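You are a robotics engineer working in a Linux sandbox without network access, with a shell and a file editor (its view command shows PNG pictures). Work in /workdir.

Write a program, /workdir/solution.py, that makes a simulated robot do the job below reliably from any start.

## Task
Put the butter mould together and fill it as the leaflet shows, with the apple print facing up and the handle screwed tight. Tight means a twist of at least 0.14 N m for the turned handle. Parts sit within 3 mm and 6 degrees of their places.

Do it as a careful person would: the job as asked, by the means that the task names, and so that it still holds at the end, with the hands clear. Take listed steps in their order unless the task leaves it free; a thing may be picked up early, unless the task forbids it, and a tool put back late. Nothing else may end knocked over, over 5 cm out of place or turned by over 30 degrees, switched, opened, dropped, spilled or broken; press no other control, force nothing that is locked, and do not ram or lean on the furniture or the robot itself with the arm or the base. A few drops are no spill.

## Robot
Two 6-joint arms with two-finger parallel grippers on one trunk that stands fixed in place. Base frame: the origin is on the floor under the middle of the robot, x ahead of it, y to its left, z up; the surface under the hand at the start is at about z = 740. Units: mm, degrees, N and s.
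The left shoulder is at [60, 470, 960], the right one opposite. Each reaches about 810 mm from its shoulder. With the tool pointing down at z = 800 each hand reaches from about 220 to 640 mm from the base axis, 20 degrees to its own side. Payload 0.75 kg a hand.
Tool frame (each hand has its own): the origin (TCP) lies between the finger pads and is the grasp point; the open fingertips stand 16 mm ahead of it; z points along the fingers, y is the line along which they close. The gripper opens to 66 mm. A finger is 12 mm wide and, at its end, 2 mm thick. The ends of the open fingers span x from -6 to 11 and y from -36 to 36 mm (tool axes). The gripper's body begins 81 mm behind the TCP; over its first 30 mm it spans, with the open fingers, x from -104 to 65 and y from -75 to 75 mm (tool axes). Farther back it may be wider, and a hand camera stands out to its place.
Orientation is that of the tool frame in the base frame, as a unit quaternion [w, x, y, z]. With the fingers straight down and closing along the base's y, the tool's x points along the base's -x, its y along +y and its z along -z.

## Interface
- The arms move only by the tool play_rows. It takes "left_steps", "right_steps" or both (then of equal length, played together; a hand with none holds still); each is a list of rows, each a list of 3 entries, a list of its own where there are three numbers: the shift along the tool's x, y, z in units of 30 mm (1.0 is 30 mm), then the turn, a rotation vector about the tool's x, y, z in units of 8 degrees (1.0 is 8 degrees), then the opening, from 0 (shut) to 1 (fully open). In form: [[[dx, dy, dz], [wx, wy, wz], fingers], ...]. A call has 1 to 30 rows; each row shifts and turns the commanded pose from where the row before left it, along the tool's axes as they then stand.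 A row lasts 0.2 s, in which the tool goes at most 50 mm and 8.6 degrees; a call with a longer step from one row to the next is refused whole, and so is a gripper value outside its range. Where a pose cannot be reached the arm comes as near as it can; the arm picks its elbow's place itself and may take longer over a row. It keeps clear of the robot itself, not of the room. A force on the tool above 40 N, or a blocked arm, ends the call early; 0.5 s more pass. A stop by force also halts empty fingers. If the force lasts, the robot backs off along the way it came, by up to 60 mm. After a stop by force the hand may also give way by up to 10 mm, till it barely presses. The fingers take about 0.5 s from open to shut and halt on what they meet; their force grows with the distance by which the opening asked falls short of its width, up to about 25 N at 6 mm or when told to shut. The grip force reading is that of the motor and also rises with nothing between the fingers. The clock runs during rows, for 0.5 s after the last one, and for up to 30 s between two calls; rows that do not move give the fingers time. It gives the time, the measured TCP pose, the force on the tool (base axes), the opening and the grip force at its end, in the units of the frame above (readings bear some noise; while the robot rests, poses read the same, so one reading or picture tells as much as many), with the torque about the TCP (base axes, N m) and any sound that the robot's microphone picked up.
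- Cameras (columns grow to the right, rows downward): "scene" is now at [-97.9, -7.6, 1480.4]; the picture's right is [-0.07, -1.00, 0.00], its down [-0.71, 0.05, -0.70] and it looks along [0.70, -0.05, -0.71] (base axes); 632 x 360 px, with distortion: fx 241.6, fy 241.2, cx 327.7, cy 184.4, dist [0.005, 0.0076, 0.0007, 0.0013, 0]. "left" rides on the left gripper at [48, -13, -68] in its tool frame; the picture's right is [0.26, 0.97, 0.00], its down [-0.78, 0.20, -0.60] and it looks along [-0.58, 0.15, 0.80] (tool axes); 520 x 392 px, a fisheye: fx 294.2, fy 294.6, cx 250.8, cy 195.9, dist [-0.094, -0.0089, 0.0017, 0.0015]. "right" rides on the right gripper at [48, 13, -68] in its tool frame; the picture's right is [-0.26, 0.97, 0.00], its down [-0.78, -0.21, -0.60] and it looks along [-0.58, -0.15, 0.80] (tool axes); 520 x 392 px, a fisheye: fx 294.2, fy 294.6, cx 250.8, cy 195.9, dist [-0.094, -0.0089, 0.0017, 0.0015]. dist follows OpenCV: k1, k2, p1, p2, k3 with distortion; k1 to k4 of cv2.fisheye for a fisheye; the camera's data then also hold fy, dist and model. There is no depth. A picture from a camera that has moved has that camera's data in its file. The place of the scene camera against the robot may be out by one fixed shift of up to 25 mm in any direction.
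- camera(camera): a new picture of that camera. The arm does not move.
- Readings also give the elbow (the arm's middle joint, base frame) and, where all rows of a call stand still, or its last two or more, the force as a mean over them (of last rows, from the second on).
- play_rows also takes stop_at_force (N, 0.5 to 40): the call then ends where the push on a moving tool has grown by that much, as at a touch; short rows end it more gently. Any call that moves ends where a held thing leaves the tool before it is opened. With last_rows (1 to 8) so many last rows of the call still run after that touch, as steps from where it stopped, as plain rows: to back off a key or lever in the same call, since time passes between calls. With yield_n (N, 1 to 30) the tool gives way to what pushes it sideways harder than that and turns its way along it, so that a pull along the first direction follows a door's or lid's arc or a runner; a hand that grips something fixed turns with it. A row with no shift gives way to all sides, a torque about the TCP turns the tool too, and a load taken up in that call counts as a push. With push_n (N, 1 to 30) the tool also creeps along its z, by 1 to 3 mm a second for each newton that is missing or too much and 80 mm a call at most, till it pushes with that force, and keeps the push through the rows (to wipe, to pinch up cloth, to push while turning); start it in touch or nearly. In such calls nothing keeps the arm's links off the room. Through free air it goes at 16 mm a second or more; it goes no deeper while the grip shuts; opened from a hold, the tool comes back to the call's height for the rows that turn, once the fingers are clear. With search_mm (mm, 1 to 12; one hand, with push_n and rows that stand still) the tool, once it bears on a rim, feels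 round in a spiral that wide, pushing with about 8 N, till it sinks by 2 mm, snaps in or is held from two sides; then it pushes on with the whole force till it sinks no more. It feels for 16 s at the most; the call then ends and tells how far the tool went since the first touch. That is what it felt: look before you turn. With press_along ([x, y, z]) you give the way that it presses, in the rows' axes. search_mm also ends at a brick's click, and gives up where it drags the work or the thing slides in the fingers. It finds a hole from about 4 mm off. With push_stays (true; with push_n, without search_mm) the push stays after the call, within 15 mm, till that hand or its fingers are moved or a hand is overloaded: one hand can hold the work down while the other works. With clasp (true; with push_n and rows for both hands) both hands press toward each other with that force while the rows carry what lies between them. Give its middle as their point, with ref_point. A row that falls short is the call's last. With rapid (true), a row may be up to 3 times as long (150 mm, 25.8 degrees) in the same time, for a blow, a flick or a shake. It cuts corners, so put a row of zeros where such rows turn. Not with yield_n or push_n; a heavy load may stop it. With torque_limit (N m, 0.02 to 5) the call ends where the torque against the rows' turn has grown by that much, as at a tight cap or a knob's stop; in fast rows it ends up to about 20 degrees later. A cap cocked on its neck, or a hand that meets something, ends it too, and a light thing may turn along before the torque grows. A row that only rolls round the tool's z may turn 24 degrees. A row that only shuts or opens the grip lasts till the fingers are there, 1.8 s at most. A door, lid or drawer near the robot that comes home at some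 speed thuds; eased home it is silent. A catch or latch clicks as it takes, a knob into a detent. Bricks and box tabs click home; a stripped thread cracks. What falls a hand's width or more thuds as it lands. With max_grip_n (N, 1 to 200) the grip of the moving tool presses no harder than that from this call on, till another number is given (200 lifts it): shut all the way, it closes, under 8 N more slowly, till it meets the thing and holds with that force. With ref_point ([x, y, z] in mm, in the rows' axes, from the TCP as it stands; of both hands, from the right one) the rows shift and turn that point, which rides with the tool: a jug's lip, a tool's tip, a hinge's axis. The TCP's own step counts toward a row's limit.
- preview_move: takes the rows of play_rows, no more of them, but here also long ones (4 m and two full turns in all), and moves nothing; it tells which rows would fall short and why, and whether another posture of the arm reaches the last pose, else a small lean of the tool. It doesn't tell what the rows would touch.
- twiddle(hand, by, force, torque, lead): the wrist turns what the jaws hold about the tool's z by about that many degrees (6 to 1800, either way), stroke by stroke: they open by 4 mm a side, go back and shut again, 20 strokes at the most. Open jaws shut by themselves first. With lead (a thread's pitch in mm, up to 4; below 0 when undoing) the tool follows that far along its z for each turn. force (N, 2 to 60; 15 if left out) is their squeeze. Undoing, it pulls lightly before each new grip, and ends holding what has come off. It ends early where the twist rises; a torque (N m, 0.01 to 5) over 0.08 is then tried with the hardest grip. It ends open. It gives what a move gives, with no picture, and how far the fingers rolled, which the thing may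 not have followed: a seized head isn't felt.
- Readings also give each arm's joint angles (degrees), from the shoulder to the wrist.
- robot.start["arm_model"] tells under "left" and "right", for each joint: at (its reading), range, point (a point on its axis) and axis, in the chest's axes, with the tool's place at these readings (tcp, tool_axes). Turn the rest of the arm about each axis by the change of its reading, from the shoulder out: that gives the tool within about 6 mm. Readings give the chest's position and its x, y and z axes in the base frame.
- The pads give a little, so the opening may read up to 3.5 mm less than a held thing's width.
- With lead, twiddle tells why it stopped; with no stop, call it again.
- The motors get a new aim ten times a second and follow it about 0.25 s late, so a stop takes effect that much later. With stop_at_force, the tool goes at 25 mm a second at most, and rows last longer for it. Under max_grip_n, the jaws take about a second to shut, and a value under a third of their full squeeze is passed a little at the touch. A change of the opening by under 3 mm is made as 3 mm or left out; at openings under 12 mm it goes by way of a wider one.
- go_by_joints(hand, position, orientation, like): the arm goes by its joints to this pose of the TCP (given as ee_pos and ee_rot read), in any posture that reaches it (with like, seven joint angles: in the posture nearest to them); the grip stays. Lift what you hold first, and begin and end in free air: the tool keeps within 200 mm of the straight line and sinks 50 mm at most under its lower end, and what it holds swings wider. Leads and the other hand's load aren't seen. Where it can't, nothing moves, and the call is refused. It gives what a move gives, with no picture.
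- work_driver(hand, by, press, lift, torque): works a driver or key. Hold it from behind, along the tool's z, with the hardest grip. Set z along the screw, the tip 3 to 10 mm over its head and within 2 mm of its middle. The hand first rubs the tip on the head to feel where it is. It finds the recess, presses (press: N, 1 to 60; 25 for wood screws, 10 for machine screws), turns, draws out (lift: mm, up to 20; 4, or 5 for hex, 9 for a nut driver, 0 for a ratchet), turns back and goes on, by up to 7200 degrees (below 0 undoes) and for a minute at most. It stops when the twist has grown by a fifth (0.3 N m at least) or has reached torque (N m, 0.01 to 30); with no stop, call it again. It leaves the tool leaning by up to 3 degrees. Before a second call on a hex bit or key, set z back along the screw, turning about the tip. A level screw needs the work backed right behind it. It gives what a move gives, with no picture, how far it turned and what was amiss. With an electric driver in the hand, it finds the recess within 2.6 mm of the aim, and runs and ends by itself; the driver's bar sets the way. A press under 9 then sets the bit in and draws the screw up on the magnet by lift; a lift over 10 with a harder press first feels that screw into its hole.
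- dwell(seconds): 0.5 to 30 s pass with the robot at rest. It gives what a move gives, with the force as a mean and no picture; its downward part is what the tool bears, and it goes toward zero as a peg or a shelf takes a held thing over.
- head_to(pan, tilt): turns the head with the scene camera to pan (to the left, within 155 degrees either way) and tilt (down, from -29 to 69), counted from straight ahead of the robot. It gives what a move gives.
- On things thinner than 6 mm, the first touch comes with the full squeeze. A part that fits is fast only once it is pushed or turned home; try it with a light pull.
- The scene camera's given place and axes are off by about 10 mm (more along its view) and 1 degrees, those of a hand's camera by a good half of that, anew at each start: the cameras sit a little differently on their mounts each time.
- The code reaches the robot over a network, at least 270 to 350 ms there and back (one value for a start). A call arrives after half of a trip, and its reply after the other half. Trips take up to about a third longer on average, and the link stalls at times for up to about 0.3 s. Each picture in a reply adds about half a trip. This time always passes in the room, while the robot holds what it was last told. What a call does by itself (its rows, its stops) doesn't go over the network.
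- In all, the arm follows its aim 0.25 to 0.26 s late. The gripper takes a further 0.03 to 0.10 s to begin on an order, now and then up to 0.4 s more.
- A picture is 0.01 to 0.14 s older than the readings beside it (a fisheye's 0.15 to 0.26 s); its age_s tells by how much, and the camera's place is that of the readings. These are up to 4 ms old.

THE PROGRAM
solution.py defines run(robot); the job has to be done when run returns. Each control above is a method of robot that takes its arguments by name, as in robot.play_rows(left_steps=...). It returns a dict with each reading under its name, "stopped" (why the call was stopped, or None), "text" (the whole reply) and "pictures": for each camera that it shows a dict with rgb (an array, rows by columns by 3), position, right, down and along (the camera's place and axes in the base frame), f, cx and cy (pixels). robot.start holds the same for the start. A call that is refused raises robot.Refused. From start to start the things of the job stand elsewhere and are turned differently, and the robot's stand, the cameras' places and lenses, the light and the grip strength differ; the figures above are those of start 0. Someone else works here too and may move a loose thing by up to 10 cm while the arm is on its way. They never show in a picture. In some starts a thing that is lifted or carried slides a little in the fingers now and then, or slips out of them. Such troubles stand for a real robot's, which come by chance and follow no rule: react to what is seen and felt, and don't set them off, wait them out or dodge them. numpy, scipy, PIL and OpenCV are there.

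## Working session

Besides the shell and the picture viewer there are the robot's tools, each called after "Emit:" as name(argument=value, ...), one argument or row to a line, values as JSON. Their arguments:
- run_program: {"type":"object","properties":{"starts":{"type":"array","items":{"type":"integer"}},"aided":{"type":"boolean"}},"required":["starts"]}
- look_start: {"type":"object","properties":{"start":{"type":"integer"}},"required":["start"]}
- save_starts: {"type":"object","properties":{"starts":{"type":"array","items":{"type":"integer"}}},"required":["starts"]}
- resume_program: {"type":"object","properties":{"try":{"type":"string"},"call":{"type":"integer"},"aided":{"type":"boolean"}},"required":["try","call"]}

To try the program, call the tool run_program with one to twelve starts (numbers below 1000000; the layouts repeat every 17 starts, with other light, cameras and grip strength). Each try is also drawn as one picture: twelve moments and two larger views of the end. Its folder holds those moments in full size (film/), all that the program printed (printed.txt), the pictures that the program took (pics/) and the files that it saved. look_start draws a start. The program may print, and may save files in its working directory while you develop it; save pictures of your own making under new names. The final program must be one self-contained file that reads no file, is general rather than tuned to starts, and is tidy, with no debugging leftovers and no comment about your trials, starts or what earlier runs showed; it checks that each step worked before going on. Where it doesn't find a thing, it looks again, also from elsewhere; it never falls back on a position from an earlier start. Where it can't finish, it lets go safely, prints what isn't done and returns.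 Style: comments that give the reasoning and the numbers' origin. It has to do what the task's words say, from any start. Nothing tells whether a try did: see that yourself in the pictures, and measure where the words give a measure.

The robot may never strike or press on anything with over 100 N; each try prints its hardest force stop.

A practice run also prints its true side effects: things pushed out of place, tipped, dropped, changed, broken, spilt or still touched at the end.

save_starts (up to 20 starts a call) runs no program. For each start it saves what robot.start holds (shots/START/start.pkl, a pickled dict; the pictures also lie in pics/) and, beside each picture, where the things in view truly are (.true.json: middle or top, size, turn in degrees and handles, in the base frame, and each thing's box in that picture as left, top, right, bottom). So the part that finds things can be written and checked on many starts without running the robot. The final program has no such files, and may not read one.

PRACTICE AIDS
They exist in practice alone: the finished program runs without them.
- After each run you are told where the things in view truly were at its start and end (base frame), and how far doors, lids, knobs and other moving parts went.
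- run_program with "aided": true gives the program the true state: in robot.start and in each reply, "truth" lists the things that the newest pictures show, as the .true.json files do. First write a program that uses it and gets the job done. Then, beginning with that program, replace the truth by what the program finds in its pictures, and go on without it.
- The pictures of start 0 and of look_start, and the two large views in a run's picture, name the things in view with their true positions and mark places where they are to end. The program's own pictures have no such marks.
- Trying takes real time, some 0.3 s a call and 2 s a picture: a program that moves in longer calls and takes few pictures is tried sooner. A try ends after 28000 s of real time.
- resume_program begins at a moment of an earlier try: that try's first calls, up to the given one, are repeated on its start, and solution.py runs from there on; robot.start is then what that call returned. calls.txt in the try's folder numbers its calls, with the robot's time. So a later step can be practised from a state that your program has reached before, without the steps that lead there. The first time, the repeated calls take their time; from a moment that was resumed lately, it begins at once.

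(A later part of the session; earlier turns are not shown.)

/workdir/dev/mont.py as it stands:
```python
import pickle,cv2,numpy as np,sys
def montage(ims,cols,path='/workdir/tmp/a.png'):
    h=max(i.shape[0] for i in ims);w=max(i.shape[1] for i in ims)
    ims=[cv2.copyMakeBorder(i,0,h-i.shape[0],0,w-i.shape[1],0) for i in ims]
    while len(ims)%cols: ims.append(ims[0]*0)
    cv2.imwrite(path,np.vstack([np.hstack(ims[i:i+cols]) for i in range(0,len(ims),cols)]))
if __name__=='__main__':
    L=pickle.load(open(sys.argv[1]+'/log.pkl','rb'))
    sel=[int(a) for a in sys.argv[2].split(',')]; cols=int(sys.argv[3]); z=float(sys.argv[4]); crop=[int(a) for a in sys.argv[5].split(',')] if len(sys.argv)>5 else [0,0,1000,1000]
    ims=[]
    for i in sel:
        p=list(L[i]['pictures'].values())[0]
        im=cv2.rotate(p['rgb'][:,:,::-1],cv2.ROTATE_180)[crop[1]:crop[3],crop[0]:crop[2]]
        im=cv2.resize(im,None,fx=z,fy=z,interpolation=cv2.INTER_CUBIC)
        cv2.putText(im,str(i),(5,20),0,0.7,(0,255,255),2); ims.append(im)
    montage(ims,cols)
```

Emit:
run_program(
  starts=[217,218,232,221,220,214,234,206,212,213,199],
)

```text
start 217: the program ran to its end; ended at 1908 s after 558 calls; force stops 0; side effects: none; picture: runs/059_start217/film.png
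truly, at the start (base frame, mm): mould base middle [568.0, 59.0, 756.0], turned -6.0 degrees; apple print board middle [356.0, 81.0, 746.0], turned -175.0 degrees; grooved side middle [507.0, 331.0, 786.0], turned -94.0 degrees; end board middle [556.0, -173.0, 781.0], turned 24.0 degrees; mould clamp middle [419.0, -312.0, 759.0], turned 78.0 degrees; grooved side middle [562.0, 327.0, 786.0], turned 86.0 degrees; end board middle [604.0, -152.0, 781.0], turned 24.0 degrees; mould clamp middle [600.0, -285.0, 759.0], turned 19.0 degrees; butter block middle [281.0, -69.0, 762.0], turned -110.0 degrees; pressing board middle [402.0, 342.0, 755.0], turned 74.0 degrees; turned handle middle [520.0, -305.0, 757.0], turned -138.0 degrees; butter slate middle [445.0, -170.0, 743.0], turned -90.0 degrees; short rack middle [580.0, -163.0, 750.0], turned -66.0 degrees; long rack middle [535.0, 329.0, 750.0], turned -94.0 degrees
truly, at the end (base frame, mm): mould base middle [341.0, -2.0, 756.0], turned -44.0 degrees; grooved side middle [317.0, -27.0, 792.0], turned -44.0 degrees; end board middle [301.0, 38.0, 797.0], turned 136.0 degrees; mould clamp middle [288.0, 50.0, 824.0], turned 136.0 degrees; grooved side middle [367.0, 24.0, 792.0], turned 136.0 degrees; end board middle [382.0, -42.0, 797.0], turned -44.0 degrees; mould clamp middle [395.0, -53.0, 824.0], turned 136.0 degrees; pressing board middle [341.0, -1.0, 835.0], turned -46.0 degrees; turned handle middle [341.0, -1.0, 857.0], turned -36.0 degrees
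The mould is put together and filled, and its handle is tight.

start 218: the program ran to its end; ended at 1470 s after 433 calls; force stops 0; side effects: none; picture: runs/059_start218/film.png
truly, at the start (base frame, mm): mould base middle [517.0, 34.0, 756.0], turned 164.0 degrees; apple print board middle [457.0, 332.0, 746.0], turned -63.0 degrees; grooved side middle [585.0, 245.0, 786.0], turned -70.0 degrees; end board middle [632.0, -193.0, 781.0], turned -32.0 degrees; mould clamp middle [582.0, -338.0, 759.0], turned 70.0 degrees; grooved side middle [637.0, 264.0, 786.0], turned 110.0 degrees; end board middle [676.0, -220.0, 781.0], turned -32.0 degrees; mould clamp middle [303.0, -179.0, 759.0], turned -168.0 degrees; butter block middle [470.0, -190.0, 769.0], turned -164.0 degrees; pressing board middle [289.0, 317.0, 755.0], turned -140.0 degrees; turned handle middle [419.0, -416.0, 757.0], turned -166.0 degrees; butter slate middle [466.0, -151.0, 743.0], turned -107.0 degrees; long rack middle [611.0, 254.0, 750.0], turned -70.0 degrees
truly, at the end (base frame, mm): mould base middle [330.0, -3.0, 756.0], turned 150.0 degrees; grooved side middle [312.0, -35.0, 792.0], turned -31.0 degrees; end board middle [380.0, -32.0, 797.0], turned -30.0 degrees; mould clamp middle [267.0, 34.0, 824.0], turned 149.0 degrees; grooved side middle [348.0, 27.0, 792.0], turned 149.0 degrees; end board middle [282.0, 25.0, 797.0], turned -30.0 degrees; mould clamp middle [394.0, -41.0, 824.0], turned -31.0 degrees; pressing board middle [330.0, -4.0, 835.0], turned -32.0 degrees; turned handle middle [330.0, -4.0, 857.0], turned 152.0 degrees
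The mould is put together and filled, and its handle is tight.

start 232: the program ran to its end; ended at 1662 s after 485 calls; force stops 0; side effects: none; picture: runs/059_start232/film.png
truly, at the start (base frame, mm): mould base middle [449.0, 53.0, 756.0], turned -178.0 degrees; apple print board middle [451.0, 317.0, 746.0], turned 7.0 degrees; grooved side middle [564.0, 354.0, 786.0], turned -105.0 degrees; end board middle [567.0, -200.0, 781.0], turned 3.0 degrees; mould clamp middle [663.0, -327.0, 759.0], turned 95.0 degrees; grooved side middle [618.0, 340.0, 786.0], turned 75.0 degrees; end board middle [619.0, -197.0, 781.0], turned 3.0 degrees; mould clamp middle [566.0, -398.0, 759.0], turned -49.0 degrees; butter block middle [318.0, -191.0, 762.0], turned -145.0 degrees; pressing board middle [461.0, 495.0, 755.0], turned 108.0 degrees; turned handle middle [449.0, -62.0, 757.0], turned 72.0 degrees; butter slate middle [445.0, -170.0, 743.0], turned -90.0 degrees; short rack middle [593.0, -198.0, 750.0], turned -87.0 degrees; long rack middle [591.0, 347.0, 750.0], turned -105.0 degrees
truly, at the end (base frame, mm): mould base middle [327.0, 1.0, 756.0], turned 90.0 degrees; apple print board middle [328.0, 0.0, 770.0], turned -90.0 degrees; grooved side middle [363.0, 1.0, 792.0], turned 90.0 degrees; end board middle [328.0, 58.0, 797.0], turned -90.0 degrees; mould clamp middle [327.0, -73.0, 824.0], turned -90.0 degrees; grooved side middle [291.0, 1.0, 792.0], turned -90.0 degrees; end board middle [327.0, -56.0, 797.0], turned -90.0 degrees; mould clamp middle [328.0, 76.0, 824.0], turned -90.0 degrees; butter block middle [327.0, 1.0, 798.0], turned 90.0 degrees; pressing board middle [327.0, 2.0, 835.0], turned -93.0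 degrees; turned handle middle [327.0, 2.0, 857.0], turned -74.0 degrees
The mould is put together and filled, and its handle is tight.

start 221: the program ran to its end; ended at 1861 s after 532 calls; force stops 0; side effects: none; picture: runs/059_start221/film.png
truly, at the start (base frame, mm): mould base middle [554.0, -38.0, 756.0], turned 99.0 degrees; apple print board middle [392.0, 120.0, 746.0], turned 152.0 degrees; grooved side middle [603.0, 261.0, 786.0], turned -103.0 degrees; end board middle [534.0, -257.0, 781.0], turned -22.0 degrees; mould clamp middle [594.0, -395.0, 759.0], turned -104.0 degrees; grooved side middle [658.0, 248.0, 786.0], turned 77.0 degrees; end board middle [583.0, -277.0, 781.0], turned -22.0 degrees; mould clamp middle [573.0, -486.0, 759.0], turned 89.0 degrees; butter block middle [359.0, -119.0, 762.0], turned 77.0 degrees; pressing board middle [485.0, 362.0, 755.0], turned -132.0 degrees; turned handle middle [660.0, -269.0, 757.0], turned -129.0 degrees; butter slate middle [445.0, -270.0, 743.0], turned -90.0 degrees; short rack middle [559.0, -267.0, 750.0], turned -112.0 degrees; long rack middle [631.0, 254.0, 750.0], turned -103.0 degrees
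truly, at the end (base frame, mm): mould base middle [330.0, -10.0, 756.0], turned 134.0 degrees; grooved side middle [304.0, -36.0, 792.0], turned -46.0 degrees; end board middle [290.0, 30.0, 797.0], turned -46.0 degrees; mould clamp middle [278.0, 42.0, 824.0], turned -46.0 degrees; grooved side middle [356.0, 14.0, 792.0], turned 134.0 degrees; end board middle [369.0, -52.0, 797.0], turned 133.0 degrees; mould clamp middle [381.0, -65.0, 824.0], turned 134.0 degrees; pressing board middle [330.0, -12.0, 835.0], turned -48.0 degrees; turned handle middle [330.0, -12.0, 857.0], turned 145.0 degrees
The mould is put together and filled, and its handle is tight.

start 220: the program ran to its end; ended at 1893 s after 550 calls; force stops 0; side effects: none; picture: runs/059_start220/film.png
truly, at the start (base frame, mm): mould base middle [360.0, 108.0, 756.0], turned -65.0 degrees; apple print board middle [593.0, 13.0, 746.0], turned 72.0 degrees; grooved side middle [594.0, 250.0, 786.0], turned -86.0 degrees; end board middle [563.0, -192.0, 781.0], turned 3.0 degrees; mould clamp middle [664.0, -153.0, 759.0], turned 176.0 degrees; grooved side middle [650.0, 254.0, 786.0], turned 94.0 degrees; end board middle [615.0, -189.0, 781.0], turned 3.0 degrees; mould clamp middle [639.0, -308.0, 759.0], turned -122.0 degrees; butter block middle [376.0, -377.0, 762.0], turned -62.0 degrees; pressing board middle [491.0, 482.0, 755.0], turned -158.0 degrees; turned handle middle [486.0, -333.0, 757.0], turned 123.0 degrees; butter slate middle [445.0, -170.0, 743.0], turned -90.0 degrees; short rack middle [589.0, -190.0, 750.0], turned -87.0 degrees
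truly, at the end (base frame, mm): mould base middle [308.0, -20.0, 756.0], turned -60.0 degrees; grooved side middle [277.0, -38.0, 792.0], turned -61.0 degrees; end board middle [337.0, -70.0, 797.0], turned 119.0 degrees; mould clamp middle [345.0, -85.0, 824.0], turned -61.0 degrees; grooved side middle [340.0, -3.0, 792.0], turned 119.0 degrees; end board middle [281.0, 30.0, 797.0], turned -61.0 degrees; mould clamp middle [273.0, 44.0, 824.0], turned -61.0 degrees; pressing board middle [309.0, -19.0, 835.0], turned 117.0 degrees; turned handle middle [309.0, -19.0, 857.0], turned -57.0 degrees
The mould is put together and filled, and its handle is tight.

start 214: the program ran to its end; ended at 1923 s after 564 calls; force stops 0; side effects: none; picture: runs/059_start214/film.png
truly, at the start (base frame, mm): mould base middle [541.0, 56.0, 756.0], turned 86.0 degrees; apple print board middle [365.0, 60.0, 746.0], turned -70.0 degrees; grooved side middle [524.0, 318.0, 786.0], turned -89.0 degrees; end board middle [622.0, -138.0, 781.0], turned -3.0 degrees; mould clamp middle [448.0, -394.0, 759.0], turned -60.0 degrees; grooved side middle [580.0, 318.0, 786.0], turned 91.0 degrees; end board middle [674.0, -140.0, 781.0], turned -3.0 degrees; mould clamp middle [421.0, -290.0, 759.0], turned -122.0 degrees; butter block middle [410.0, -120.0, 768.0], turned 158.0 degrees; pressing board middle [385.0, 284.0, 755.0], turned 67.0 degrees; turned handle middle [545.0, -294.0, 757.0], turned -112.0 degrees; butter slate middle [450.0, -150.0, 743.0], turned -110.0 degrees; short rack middle [648.0, -139.0, 750.0], turned -93.0 degrees; long rack middle [552.0, 318.0, 750.0], turned -89.0 degrees
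truly, at the end (base frame, mm): mould base middle [330.0, 18.0, 756.0], turned -167.0 degrees; grooved side middle [338.0, -17.0, 792.0], turned 13.0 degrees; end board middle [274.0, 6.0, 797.0], turned 12.0 degrees; mould clamp middle [402.0, 34.0, 824.0], turned -167.0 degrees; grooved side middle [323.0, 53.0, 792.0], turned -167.0 degrees; end board middle [386.0, 31.0, 797.0], turned 12.0 degrees; mould clamp middle [258.0, 2.0, 824.0], turned -167.0 degrees; pressing board middle [329.0, 18.0, 835.0], turned 11.0 degrees; turned handle middle [329.0, 18.0, 857.0], turned -177.0 degrees
The mould is put together and filled, and its handle is tight.

start 234: the program ran to its end; ended at 2055 s after 598 calls; force stops 0; side effects: none; picture: runs/059_start234/film.png
truly, at the start (base frame, mm): mould base middle [568.0, 59.0, 756.0], turned -6.0 degrees; apple print board middle [356.0, 81.0, 746.0], turned -175.0 degrees; grooved side middle [507.0, 331.0, 786.0], turned -94.0 degrees; end board middle [556.0, -173.0, 781.0], turned 24.0 degrees; mould clamp middle [419.0, -312.0, 759.0], turned 78.0 degrees; grooved side middle [562.0, 327.0, 786.0], turned 86.0 degrees; end board middle [604.0, -152.0, 781.0], turned 24.0 degrees; mould clamp middle [600.0, -285.0, 759.0], turned 19.0 degrees; butter block middle [281.0, -69.0, 762.0], turned -110.0 degrees; pressing board middle [402.0, 342.0, 755.0], turned 74.0 degrees; turned handle middle [520.0, -305.0, 757.0], turned -138.0 degrees; butter slate middle [445.0, -170.0, 743.0], turned -90.0 degrees; long rack middle [535.0, 329.0, 750.0], turned -94.0 degrees; short rack middle [580.0, -163.0, 750.0], turned -66.0 degrees
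truly, at the end (base frame, mm): mould base middle [296.0, -77.0, 756.0], turned -92.0 degrees; apple print board middle [296.0, -77.0, 770.0], turned -92.0 degrees; grooved side middle [332.0, -78.0, 792.0], turned 88.0 degrees; end board middle [299.0, -20.0, 797.0], turned 88.0 degrees; mould clamp middle [294.0, -150.0, 824.0], turned 88.0 degrees; grooved side middle [261.0, -76.0, 792.0], turned -92.0 degrees; end board middle [295.0, -134.0, 797.0], turned -92.0 degrees; mould clamp middle [299.0, -2.0, 824.0], turned -92.0 degrees; pressing board middle [297.0, -76.0, 835.0], turned 86.0 degrees; turned handle middle [297.0, -76.0, 857.0], turned 93.0 degrees
Mishap: stopped in row 4 (left hand): the held thing left the tool; the commanded pose is now the measured one. Looking again.
The mould is put together and filled, and its handle is tight.

start 206: the program ran to its end; ended at 1660 s after 500 calls; force stops 0; side effects: none; picture: runs/059_start206/film.png
truly, at the start (base frame, mm): mould base middle [552.0, 33.0, 756.0], turned -169.0 degrees; apple print board middle [331.0, 20.0, 746.0], turned 58.0 degrees; grooved side middle [541.0, 339.0, 786.0], turned -66.0 degrees; end board middle [548.0, -178.0, 781.0], turned 3.0 degrees; mould clamp middle [662.0, -230.0, 759.0], turned 15.0 degrees; grooved side middle [592.0, 363.0, 786.0], turned 114.0 degrees; end board middle [600.0, -175.0, 781.0], turned 3.0 degrees; mould clamp middle [639.0, -389.0, 759.0], turned 39.0 degrees; butter block middle [362.0, -192.0, 766.0], turned 37.0 degrees; pressing board middle [402.0, 300.0, 755.0], turned 23.0 degrees; turned handle middle [537.0, -388.0, 757.0], turned -117.0 degrees; butter slate middle [446.0, -161.0, 743.0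], turned -75.0 degrees; short rack middle [574.0, -177.0, 750.0], turned -87.0 degrees
truly, at the end (base frame, mm): mould base middle [335.0, 0.0, 756.0], turned 165.0 degrees; grooved side middle [326.0, -34.0, 792.0], turned -15.0 degrees; end board middle [281.0, 15.0, 797.0], turned -15.0 degrees; mould clamp middle [407.0, -18.0, 824.0], turned 165.0 degrees; grooved side middle [344.0, 35.0, 792.0], turned 165.0 degrees; end board middle [390.0, -14.0, 797.0], turned -15.0 degrees; mould clamp middle [264.0, 20.0, 824.0], turned 165.0 degrees; pressing board middle [335.0, 1.0, 835.0], turned -17.0 degrees; turned handle middle [335.0, 1.0, 857.0], turned 172.0 degrees
The mould is put together and filled, and its handle is tight.

start 212: the program ran to its end; ended at 1952 s after 580 calls; force stops 1, the hardest at 40 N; side effects: none; picture: runs/059_start212/film.png
truly, at the start (base frame, mm): mould base middle [530.0, 20.0, 756.0], turned 6.0 degrees; apple print board middle [522.0, 208.0, 746.0], turned -15.0 degrees; grooved side middle [582.0, 352.0, 786.0], turned -86.0 degrees; end board middle [545.0, -143.0, 781.0], turned -26.0 degrees; mould clamp middle [655.0, -282.0, 759.0], turned 58.0 degrees; grooved side middle [638.0, 356.0, 786.0], turned 94.0 degrees; end board middle [592.0, -166.0, 781.0], turned -26.0 degrees; mould clamp middle [438.0, -339.0, 759.0], turned 124.0 degrees; butter block middle [308.0, 39.0, 762.0], turned 122.0 degrees; pressing board middle [272.0, 292.0, 755.0], turned -131.0 degrees; turned handle middle [474.0, -415.0, 757.0], turned 61.0 degrees; butter slate middle [445.0, -170.0, 743.0], turned -90.0 degrees
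truly, at the end (base frame, mm): mould base middle [323.0, -2.0, 756.0], turned 0.0 degrees; grooved side middle [324.0, -38.0, 792.0], turned 0.0 degrees; end board middle [268.0, -1.0, 797.0], turned 180.0 degrees; mould clamp middle [250.0, -1.0, 824.0], turned 180.0 degrees; grooved side middle [324.0, 34.0, 792.0], turned 180.0 degrees; end board middle [381.0, -2.0, 797.0], turned 0.0 degrees; mould clamp middle [398.0, -2.0, 824.0], turned 180.0 degrees; pressing board middle [324.0, -1.0, 835.0], turned -1.0 degrees; turned handle middle [324.0, -1.0, 857.0], turned 179.0 degrees
Mishap: stopped in row 12 (left hand): the held thing left the tool; the commanded pose is now the measured one. Looking again.
Mishap: the butter is not where it was. Looking again.
The mould is put together and filled, and its handle is tight.

start 213: the program ran to its end; ended at 1477 s after 421 calls; force stops 38, the hardest at 59 N; side effects: butter pat is still touched; picture: runs/059_start213/film.png
truly, at the start (base frame, mm): mould base middle [552.0, 60.0, 756.0], turned -87.0 degrees; apple print board middle [287.0, 219.0, 746.0], turned -94.0 degrees; grooved side middle [502.0, 346.0, 786.0], turned -123.0 degrees; end board middle [610.0, -139.0, 781.0], turned -11.0 degrees; mould clamp middle [395.0, -377.0, 759.0], turned -128.0 degrees; grooved side middle [549.0, 315.0, 786.0], turned 57.0 degrees; end board middle [661.0, -148.0, 781.0], turned -11.0 degrees; mould clamp middle [742.0, -282.0, 759.0], turned -42.0 degrees; butter block middle [409.0, 129.0, 762.0], turned -58.0 degrees; pressing board middle [287.0, 436.0, 755.0], turned 30.0 degrees; turned handle middle [548.0, -133.0, 757.0], turned -123.0 degrees; butter slate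 middle [445.0, -170.0, 743.0], turned -90.0 degrees; short rack middle [635.0, -144.0, 750.0], turned -101.0 degrees
truly, at the end (base frame, mm): mould base middle [531.0, 250.0, 756.0], turned -46.0 degrees; apple print board middle [531.0, 251.0, 770.0], turned 134.0 degrees; grooved side middle [556.0, 275.0, 792.0], turned 134.0 degrees; end board middle [570.0, 210.0, 797.0], turned -46.0 degrees; mould clamp middle [581.0, 197.0, 823.0], turned -46.0 degrees; grooved side middle [504.0, 226.0, 792.0], turned -46.0 degrees; end board middle [491.0, 292.0, 797.0], turned -46.0 degrees; mould clamp middle [479.0, 304.0, 823.0], turned -46.0 degrees; butter block middle [276.0, 627.0, 949.0], turned -148.0 degrees; pressing board middle [287.0, 436.0, 755.0], turned 30.0 degrees; turned handle middle [548.0, -133.0, 757.0], turned -123.0 degrees; long rack middle [561.0, 410.0, 750.0], turned -136.0 degrees
Mishap: the butter is not seen in the hand. Looking again.
Mishap: stopped in row 16 (left hand): the force on the tool passed its limit at 40 N (the readings are from after the stop); the commanded pose is now the measured one. Looking again.
Mishap: stopped in row 24 (left hand): the force on the tool passed its limit at 40 N (the readings are from after the stop); the commanded pose is now the measured one. Looking again.
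Mishap: stopped in row 22 (left hand): the force on the tool passed its limit at 40 N (the readings are from after the stop); the commanded pose is now the measured one. Looking again.
Mishap: stopped in row 21 (left hand): the force on the tool passed its limit at 40 N (the readings are from after the stop); the commanded pose is now the measured one. Looking again.
Mishap: stopped in row 21 (left hand): the force on the tool passed its limit at 40 N (the readings are from after the stop); the commanded pose is now the measured one. Looking again.
Mishap: stopped in row 18 (left hand): the force on the tool passed its limit at 40 N (the readings are from after the stop); the commanded pose is now the measured one. Looking again.
Mishap: stopped in row 19 (left hand): the force on the tool passed its limit at 40 N (the readings are from after the stop); the commanded pose is now the measured one. Looking again.
Mishap: stopped in row 21 (left hand): the force on the tool passed its limit at 40 N (the readings are from after the stop); the commanded pose is now the measured one. Looking again.
Mishap: stopped in row 19 (left hand): the force on the tool passed its limit at 40 N (the readings are from after the stop); the commanded pose is now the measured one. Looking again.
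Mishap: stopped in row 18 (left hand): the force on the tool passed its limit at 40 N (the readings are from after the stop); the commanded pose is now the measured one. Looking again.
Stopped: stopped in row 20 (left hand): the force on the tool passed its limit at 40 N (the readings are from after the stop); the commanded pose is now the measured one. Not done: the butter is not in place; the press is not in place; the handle is not in place; the handle is not tight.

start 199: the program ran to its end; ended at 1745 s after 516 calls; force stops 0; side effects: none; picture: runs/059_start199/film.png
truly, at the start (base frame, mm): mould base middle [487.0, 41.0, 756.0], turned -92.0 degrees; apple print board middle [339.0, 181.0, 746.0], turned 78.0 degrees; grooved side middle [570.0, 269.0, 786.0], turned -57.0 degrees; end board middle [630.0, -121.0, 781.0], turned -12.0 degrees; mould clamp middle [386.0, -363.0, 759.0], turned 138.0 degrees; grooved side middle [617.0, 299.0, 786.0], turned 123.0 degrees; end board middle [681.0, -132.0, 781.0], turned -12.0 degrees; mould clamp middle [633.0, 48.0, 759.0], turned -72.0 degrees; butter block middle [311.0, 13.0, 762.0], turned -157.0 degrees; pressing board middle [423.0, 414.0, 755.0], turned 84.0 degrees; turned handle middle [576.0, -290.0, 757.0], turned 105.0 degrees; butter slate middle [445.0, -170.0, 743.0], turned -90.0 degrees; long rack middle [593.0, 284.0, 750.0], turned -57.0 degrees; short rack middle [655.0, -127.0, 750.0], turned -102.0 degrees
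truly, at the end (base frame, mm): mould base middle [323.0, -12.0, 756.0], turned -1.0 degrees; grooved side middle [322.0, -48.0, 792.0], turned -1.0 degrees; end board middle [265.0, -12.0, 797.0], turned -1.0 degrees; mould clamp middle [397.0, -13.0, 824.0], turned -1.0 degrees; grooved side middle [323.0, 24.0, 792.0], turned 179.0 degrees; end board middle [379.0, -13.0, 797.0], turned 0.0 degrees; mould clamp middle [249.0, -11.0, 824.0], turned 179.0 degrees; pressing board middle [322.0, -12.0, 835.0], turned -3.0 degrees; turned handle middle [322.0, -12.0, 857.0], turned 3.0 degrees
The mould is put together and filled, and its handle is tight.
```

View /workdir/runs/059_start213/film.png

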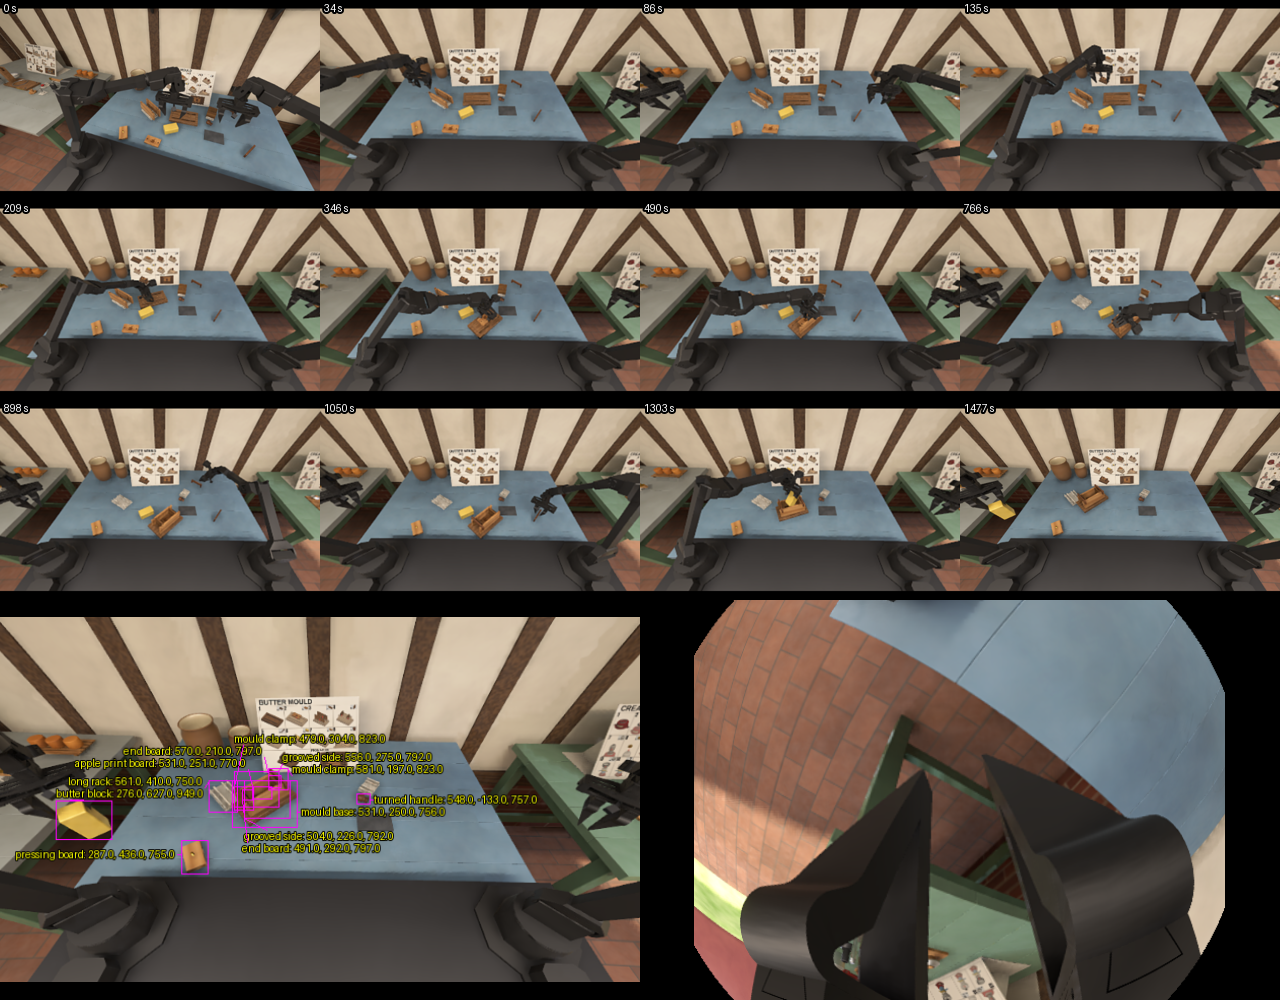

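```bash
cd /workdir/runs/059_start213; ls; ls pics | grep png | tr '\n' ' '; wc -l calls.txt; cut -c1-170 calls.txt | sed -n 1,12p; cat ../../dev/pm.py ../../dev/pp.py
```

```text
calls.txt
film
film.png
pics
printed.txt
solution.py
000_left.png 000_right.png 000_scene.png 006_scene.png 010_left.png 012_left.png 015_left.png 017_left.png 020_left.png 023_left.png 025_left.png 028_left.png 031_left.png 037_right.png 039_right.png 042_right.png 044_right.png 047_right.png 050_right.png 052_right.png 055_right.png 058_right.png 060_right.png 063_right.png 065_right.png 069_left.png 072_left.png 074_left.png 077_left.png 079_left.png 082_left.png 084_left.png 087_scene.png 090_left.png 093_left.png 102_left.png 105_left.png 108_left.png 120_left.png 123_left.png 132_left.png 134_left.png 137_left.png 142_left.png 144_left.png 150_left.png 152_left.png 156_left.png 159_left.png 162_left.png 165_left.png 170_left.png 173_left.png 177_left.png 182_left.png 188_left.png 192_left.png 194_left.png 197_left.png 203_left.png 205_left.png 210_left.png 212_left.png 216_left.png 220_left.png 223_right.png 227_right.png 238_right.png 241_right.png 245_right.png 255_right.png 258_right.png 261_right.png 266_right.png 273_right.png 277_right.png 280_right.png 285_right.png 291_right.png 293_right.png 298_right.png 301_right.png 308_right.png 311_right.png 314_right.png 319_right.png 322_right.png 329_right.png 337_right.png 340_right.png 346_right.png 349_right.png 353_right.png 356_right.png 358_right.png 362_right.png 366_right.png 368_right.png 371_right.png 373_right.png 378_right.png 381_right.png 384_left.png 387_left.png 389_left.png 394_left.png 397_left.png 400_left.png 402_left.png 406_left.png 410_left.png 414_left.png 419_left.png 423_left.png 426_left.png 421 calls.txt
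1 1.5 s head_to
2 8.0 s play_rows
3 13.9 s play_rows
4 14.2 s camera
5 19.1 s play_rows
6 20.7 s play_rows
7 21.1 s camera
8 23.5 s play_rows
9 23.8 s camera
10 26.4 s play_rows
11 26.7 s camera
12 30.1 s play_rows
"montage of a run's own pictures: pm.py RUN n1,n2,.. cols zoom"
import sys,glob,cv2
from mont import montage
ims=[]
for n in sys.argv[2].split(','):
    f=glob.glob(f'/workdir/runs/{sys.argv[1]}*/pics/{int(n):03d}_*.png')[0]
    im=cv2.imread(f)
    if 'scene' not in f: im=cv2.rotate(im,cv2.ROTATE_180)
    z=float(sys.argv[4]);im=cv2.resize(im,None,fx=z,fy=z,interpolation=cv2.INTER_CUBIC)
    cv2.putText(im,n,(5,20),0,.7,(0,255,255),2);ims.append(im)
montage(ims,int(sys.argv[3]))
"tool poses and joints from a run's pictures: pp.py RUN lo hi"
import sys,glob,json,os,numpy as np
G={};exec(compile(open('/workdir/solution.py').read(),'solution.py','exec'),G)
def toolpose(f):
    d=json.load(open(f));side=f.split('_')[-1][:-5]
    U,_,V=np.linalg.svd(np.c_[d['right'],d['down'],d['along']])
    return side,G['pose'](U@V,d['position'])@np.linalg.inv(G['step'](G['Linkage'].MOUNT[side]))
if __name__=='__main__':
  fs=sorted(glob.glob(f'/workdir/runs/{sys.argv[1]}*/pics/*t.json'),key=lambda f:int(os.path.basename(f).split('_')[0]))
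  for f in fs:
    n=int(os.path.basename(f).split('_')[0])
    if int(sys.argv[2])<=n<=int(sys.argv[3]):
        s,T=toolpose(f);print(n,s[0],T[:3,3],G['solve_joints'](s,T))
```

```bash
cd /workdir/dev; python pm.py 059_start213 384,387,389,394,397,400,402,406,410 3 0.9; python pp.py 059_start213 380 430; sed -n 335,421p ../runs/059_start213/calls.txt | tr '\n' ';'
```

```text
381 r [383.34101799 -72.91312258 885.71324233] [51.80342735 36.18412226 69.62454435 -2.54884368 74.72798115  4.2396868 ]
384 l [411.0326001  124.61448594 824.75430222] [-43.91157832  34.47959249  85.43861083  -1.85079367  56.22194044
  16.20038511]
387 l [409.33407964 133.34780357 805.89212638] [-43.64415684  35.32790676  88.06487766  -0.90264344  52.99073889
  15.44220215]
389 l [411.93574702 127.78598429 808.16488251] [-43.77857471  35.86818495  86.54753075  -1.27815593  53.68950975
  15.96851664]
394 l [411.78348661 125.97879602 811.29616613] [-43.90503277  35.54271027  86.47371658  -1.39273778  53.73841485
  15.99246595]
397 l [342.03932988 -15.39798981 898.80948495] [-60.72392924  43.55374037  53.82363573   2.53103848  78.62718269
 -16.31704253]
400 l [341.5090049  -20.13306833 880.53153785] [-60.86782997  45.44401714  53.83647162   2.14773117  76.83389064
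 -16.04549525]
402 l [341.21861243 -19.47818696 874.31219492] [-60.83740823  45.64237267  54.66533241   2.08668491  75.91473976
 -15.88148513]
406 l [340.80476751 -19.7531553  847.8491715 ] [-60.88140747  47.09900264  57.10037894   2.10979803  71.97073534
 -15.78764028]
410 l [343.85544782 -20.42640284 838.86701284] [-60.58229741  47.80184549  57.55875542   1.9415967   70.31562848
 -16.28710066]
414 l [344.92411031 -18.51047554 834.83861058] [-60.4487644   48.3249162   57.33215945   2.10632205  70.63540583
 -16.7602212 ]
419 l [344.56178569 -18.51845377 834.68995578] [-60.53569906  47.39720412  59.19298114   2.29984886  68.63509073
 -16.76445392]
423 l [344.54563014 -18.46499423 834.91618734] [-60.50894656  47.6058049   58.73168493   2.21417841  69.17573573
 -16.71151305]
426 l [341.95448349 -16.05484268 858.61869731] [-60.60173237  46.13226558  56.79192602   2.10902937  73.66178716
 -16.48228741]
335 1145.0 s play_rows;336 1145.3 s camera;337 1151.2 s play_rows;338 1153.6 s play_rows;339 1158.7 s play_rows;340 1162.6 s play_rows;341 1162.9 s camera;342 1168.5 s play_rows;343 1168.8 s camera;344 1173.7 s play_rows;345 1177.6 s play_rows;346 1178.0 s camera;347 1182.3 s play_rows;348 1182.6 s camera;349 1187.6 s play_rows;350 1192.5 s play_rows;351 1197.2 s play_rows;352 1197.5 s camera;353 1203.6 s play_rows;354 1207.7 s play_rows;355 1211.6 s play_rows;356 1211.9 s camera;357 1217.6 s play_rows;358 1221.6 s play_rows;359 1225.5 s play_rows;360 1225.8 s camera;361 1229.4 s play_rows;362 1233.8 s play_rows;363 1238.1 s play_rows;364 1238.5 s camera;365 1244.2 s play_rows;366 1246.5 s play_rows;367 1250.3 s play_rows;368 1250.7 s camera;369 1257.0 s play_rows;370 1261.9 s play_rows;371 1262.2 s camera;372 1268.3 s play_rows;373 1272.8 s play_rows;374 1275.3 s play_rows;375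 1279.2 s play_rows;376 1285.5 s play_rows;377 1288.1 s play_rows;378 1291.6 s play_rows;379 1297.1 s play_rows;380 1303.3 s play_rows;381 1306.1 s play_rows;382 1309.3 s play_rows;383 1314.5 s play_rows;384 1321.2 s play_rows;385 1323.9 s play_rows;386 1327.1 s play_rows;387 1332.2 s play_rows;388 1338.8 s play_rows;389 1341.4 s play_rows;390 1344.4 s play_rows;391 1349.3 s play_rows;392 1355.7 s play_rows;393 1358.3 s play_rows;394 1361.4 s play_rows;395 1365.8 s play_rows;396 1372.5 s play_rows;397 1375.2 s play_rows;398 1378.1 s play_rows;399 1382.7 s play_rows;400 1389.0 s play_rows;401 1391.7 s play_rows;402 1394.7 s play_rows;403 1399.7 s play_rows;404 1406.3 s play_rows;405 1408.8 s play_rows;406 1411.8 s play_rows;407 1416.4 s play_rows;408 1423.0 s play_rows;409 1425.7 s play_rows;410 1428.5 s play_rows;411 1432.9 s play_rows;412 1439.5 s play_rows;413 1442.2 s play_rows;414 1445.1 s play_rows;415 1449.9 s play_rows;416 1456.4 s play_rows;417 1459.0 s play_rows;418 1461.8 s play_rows;419 1466.3 s play_rows;420 1473.2 s play_rows;421 1477.2 s play_rows;
```

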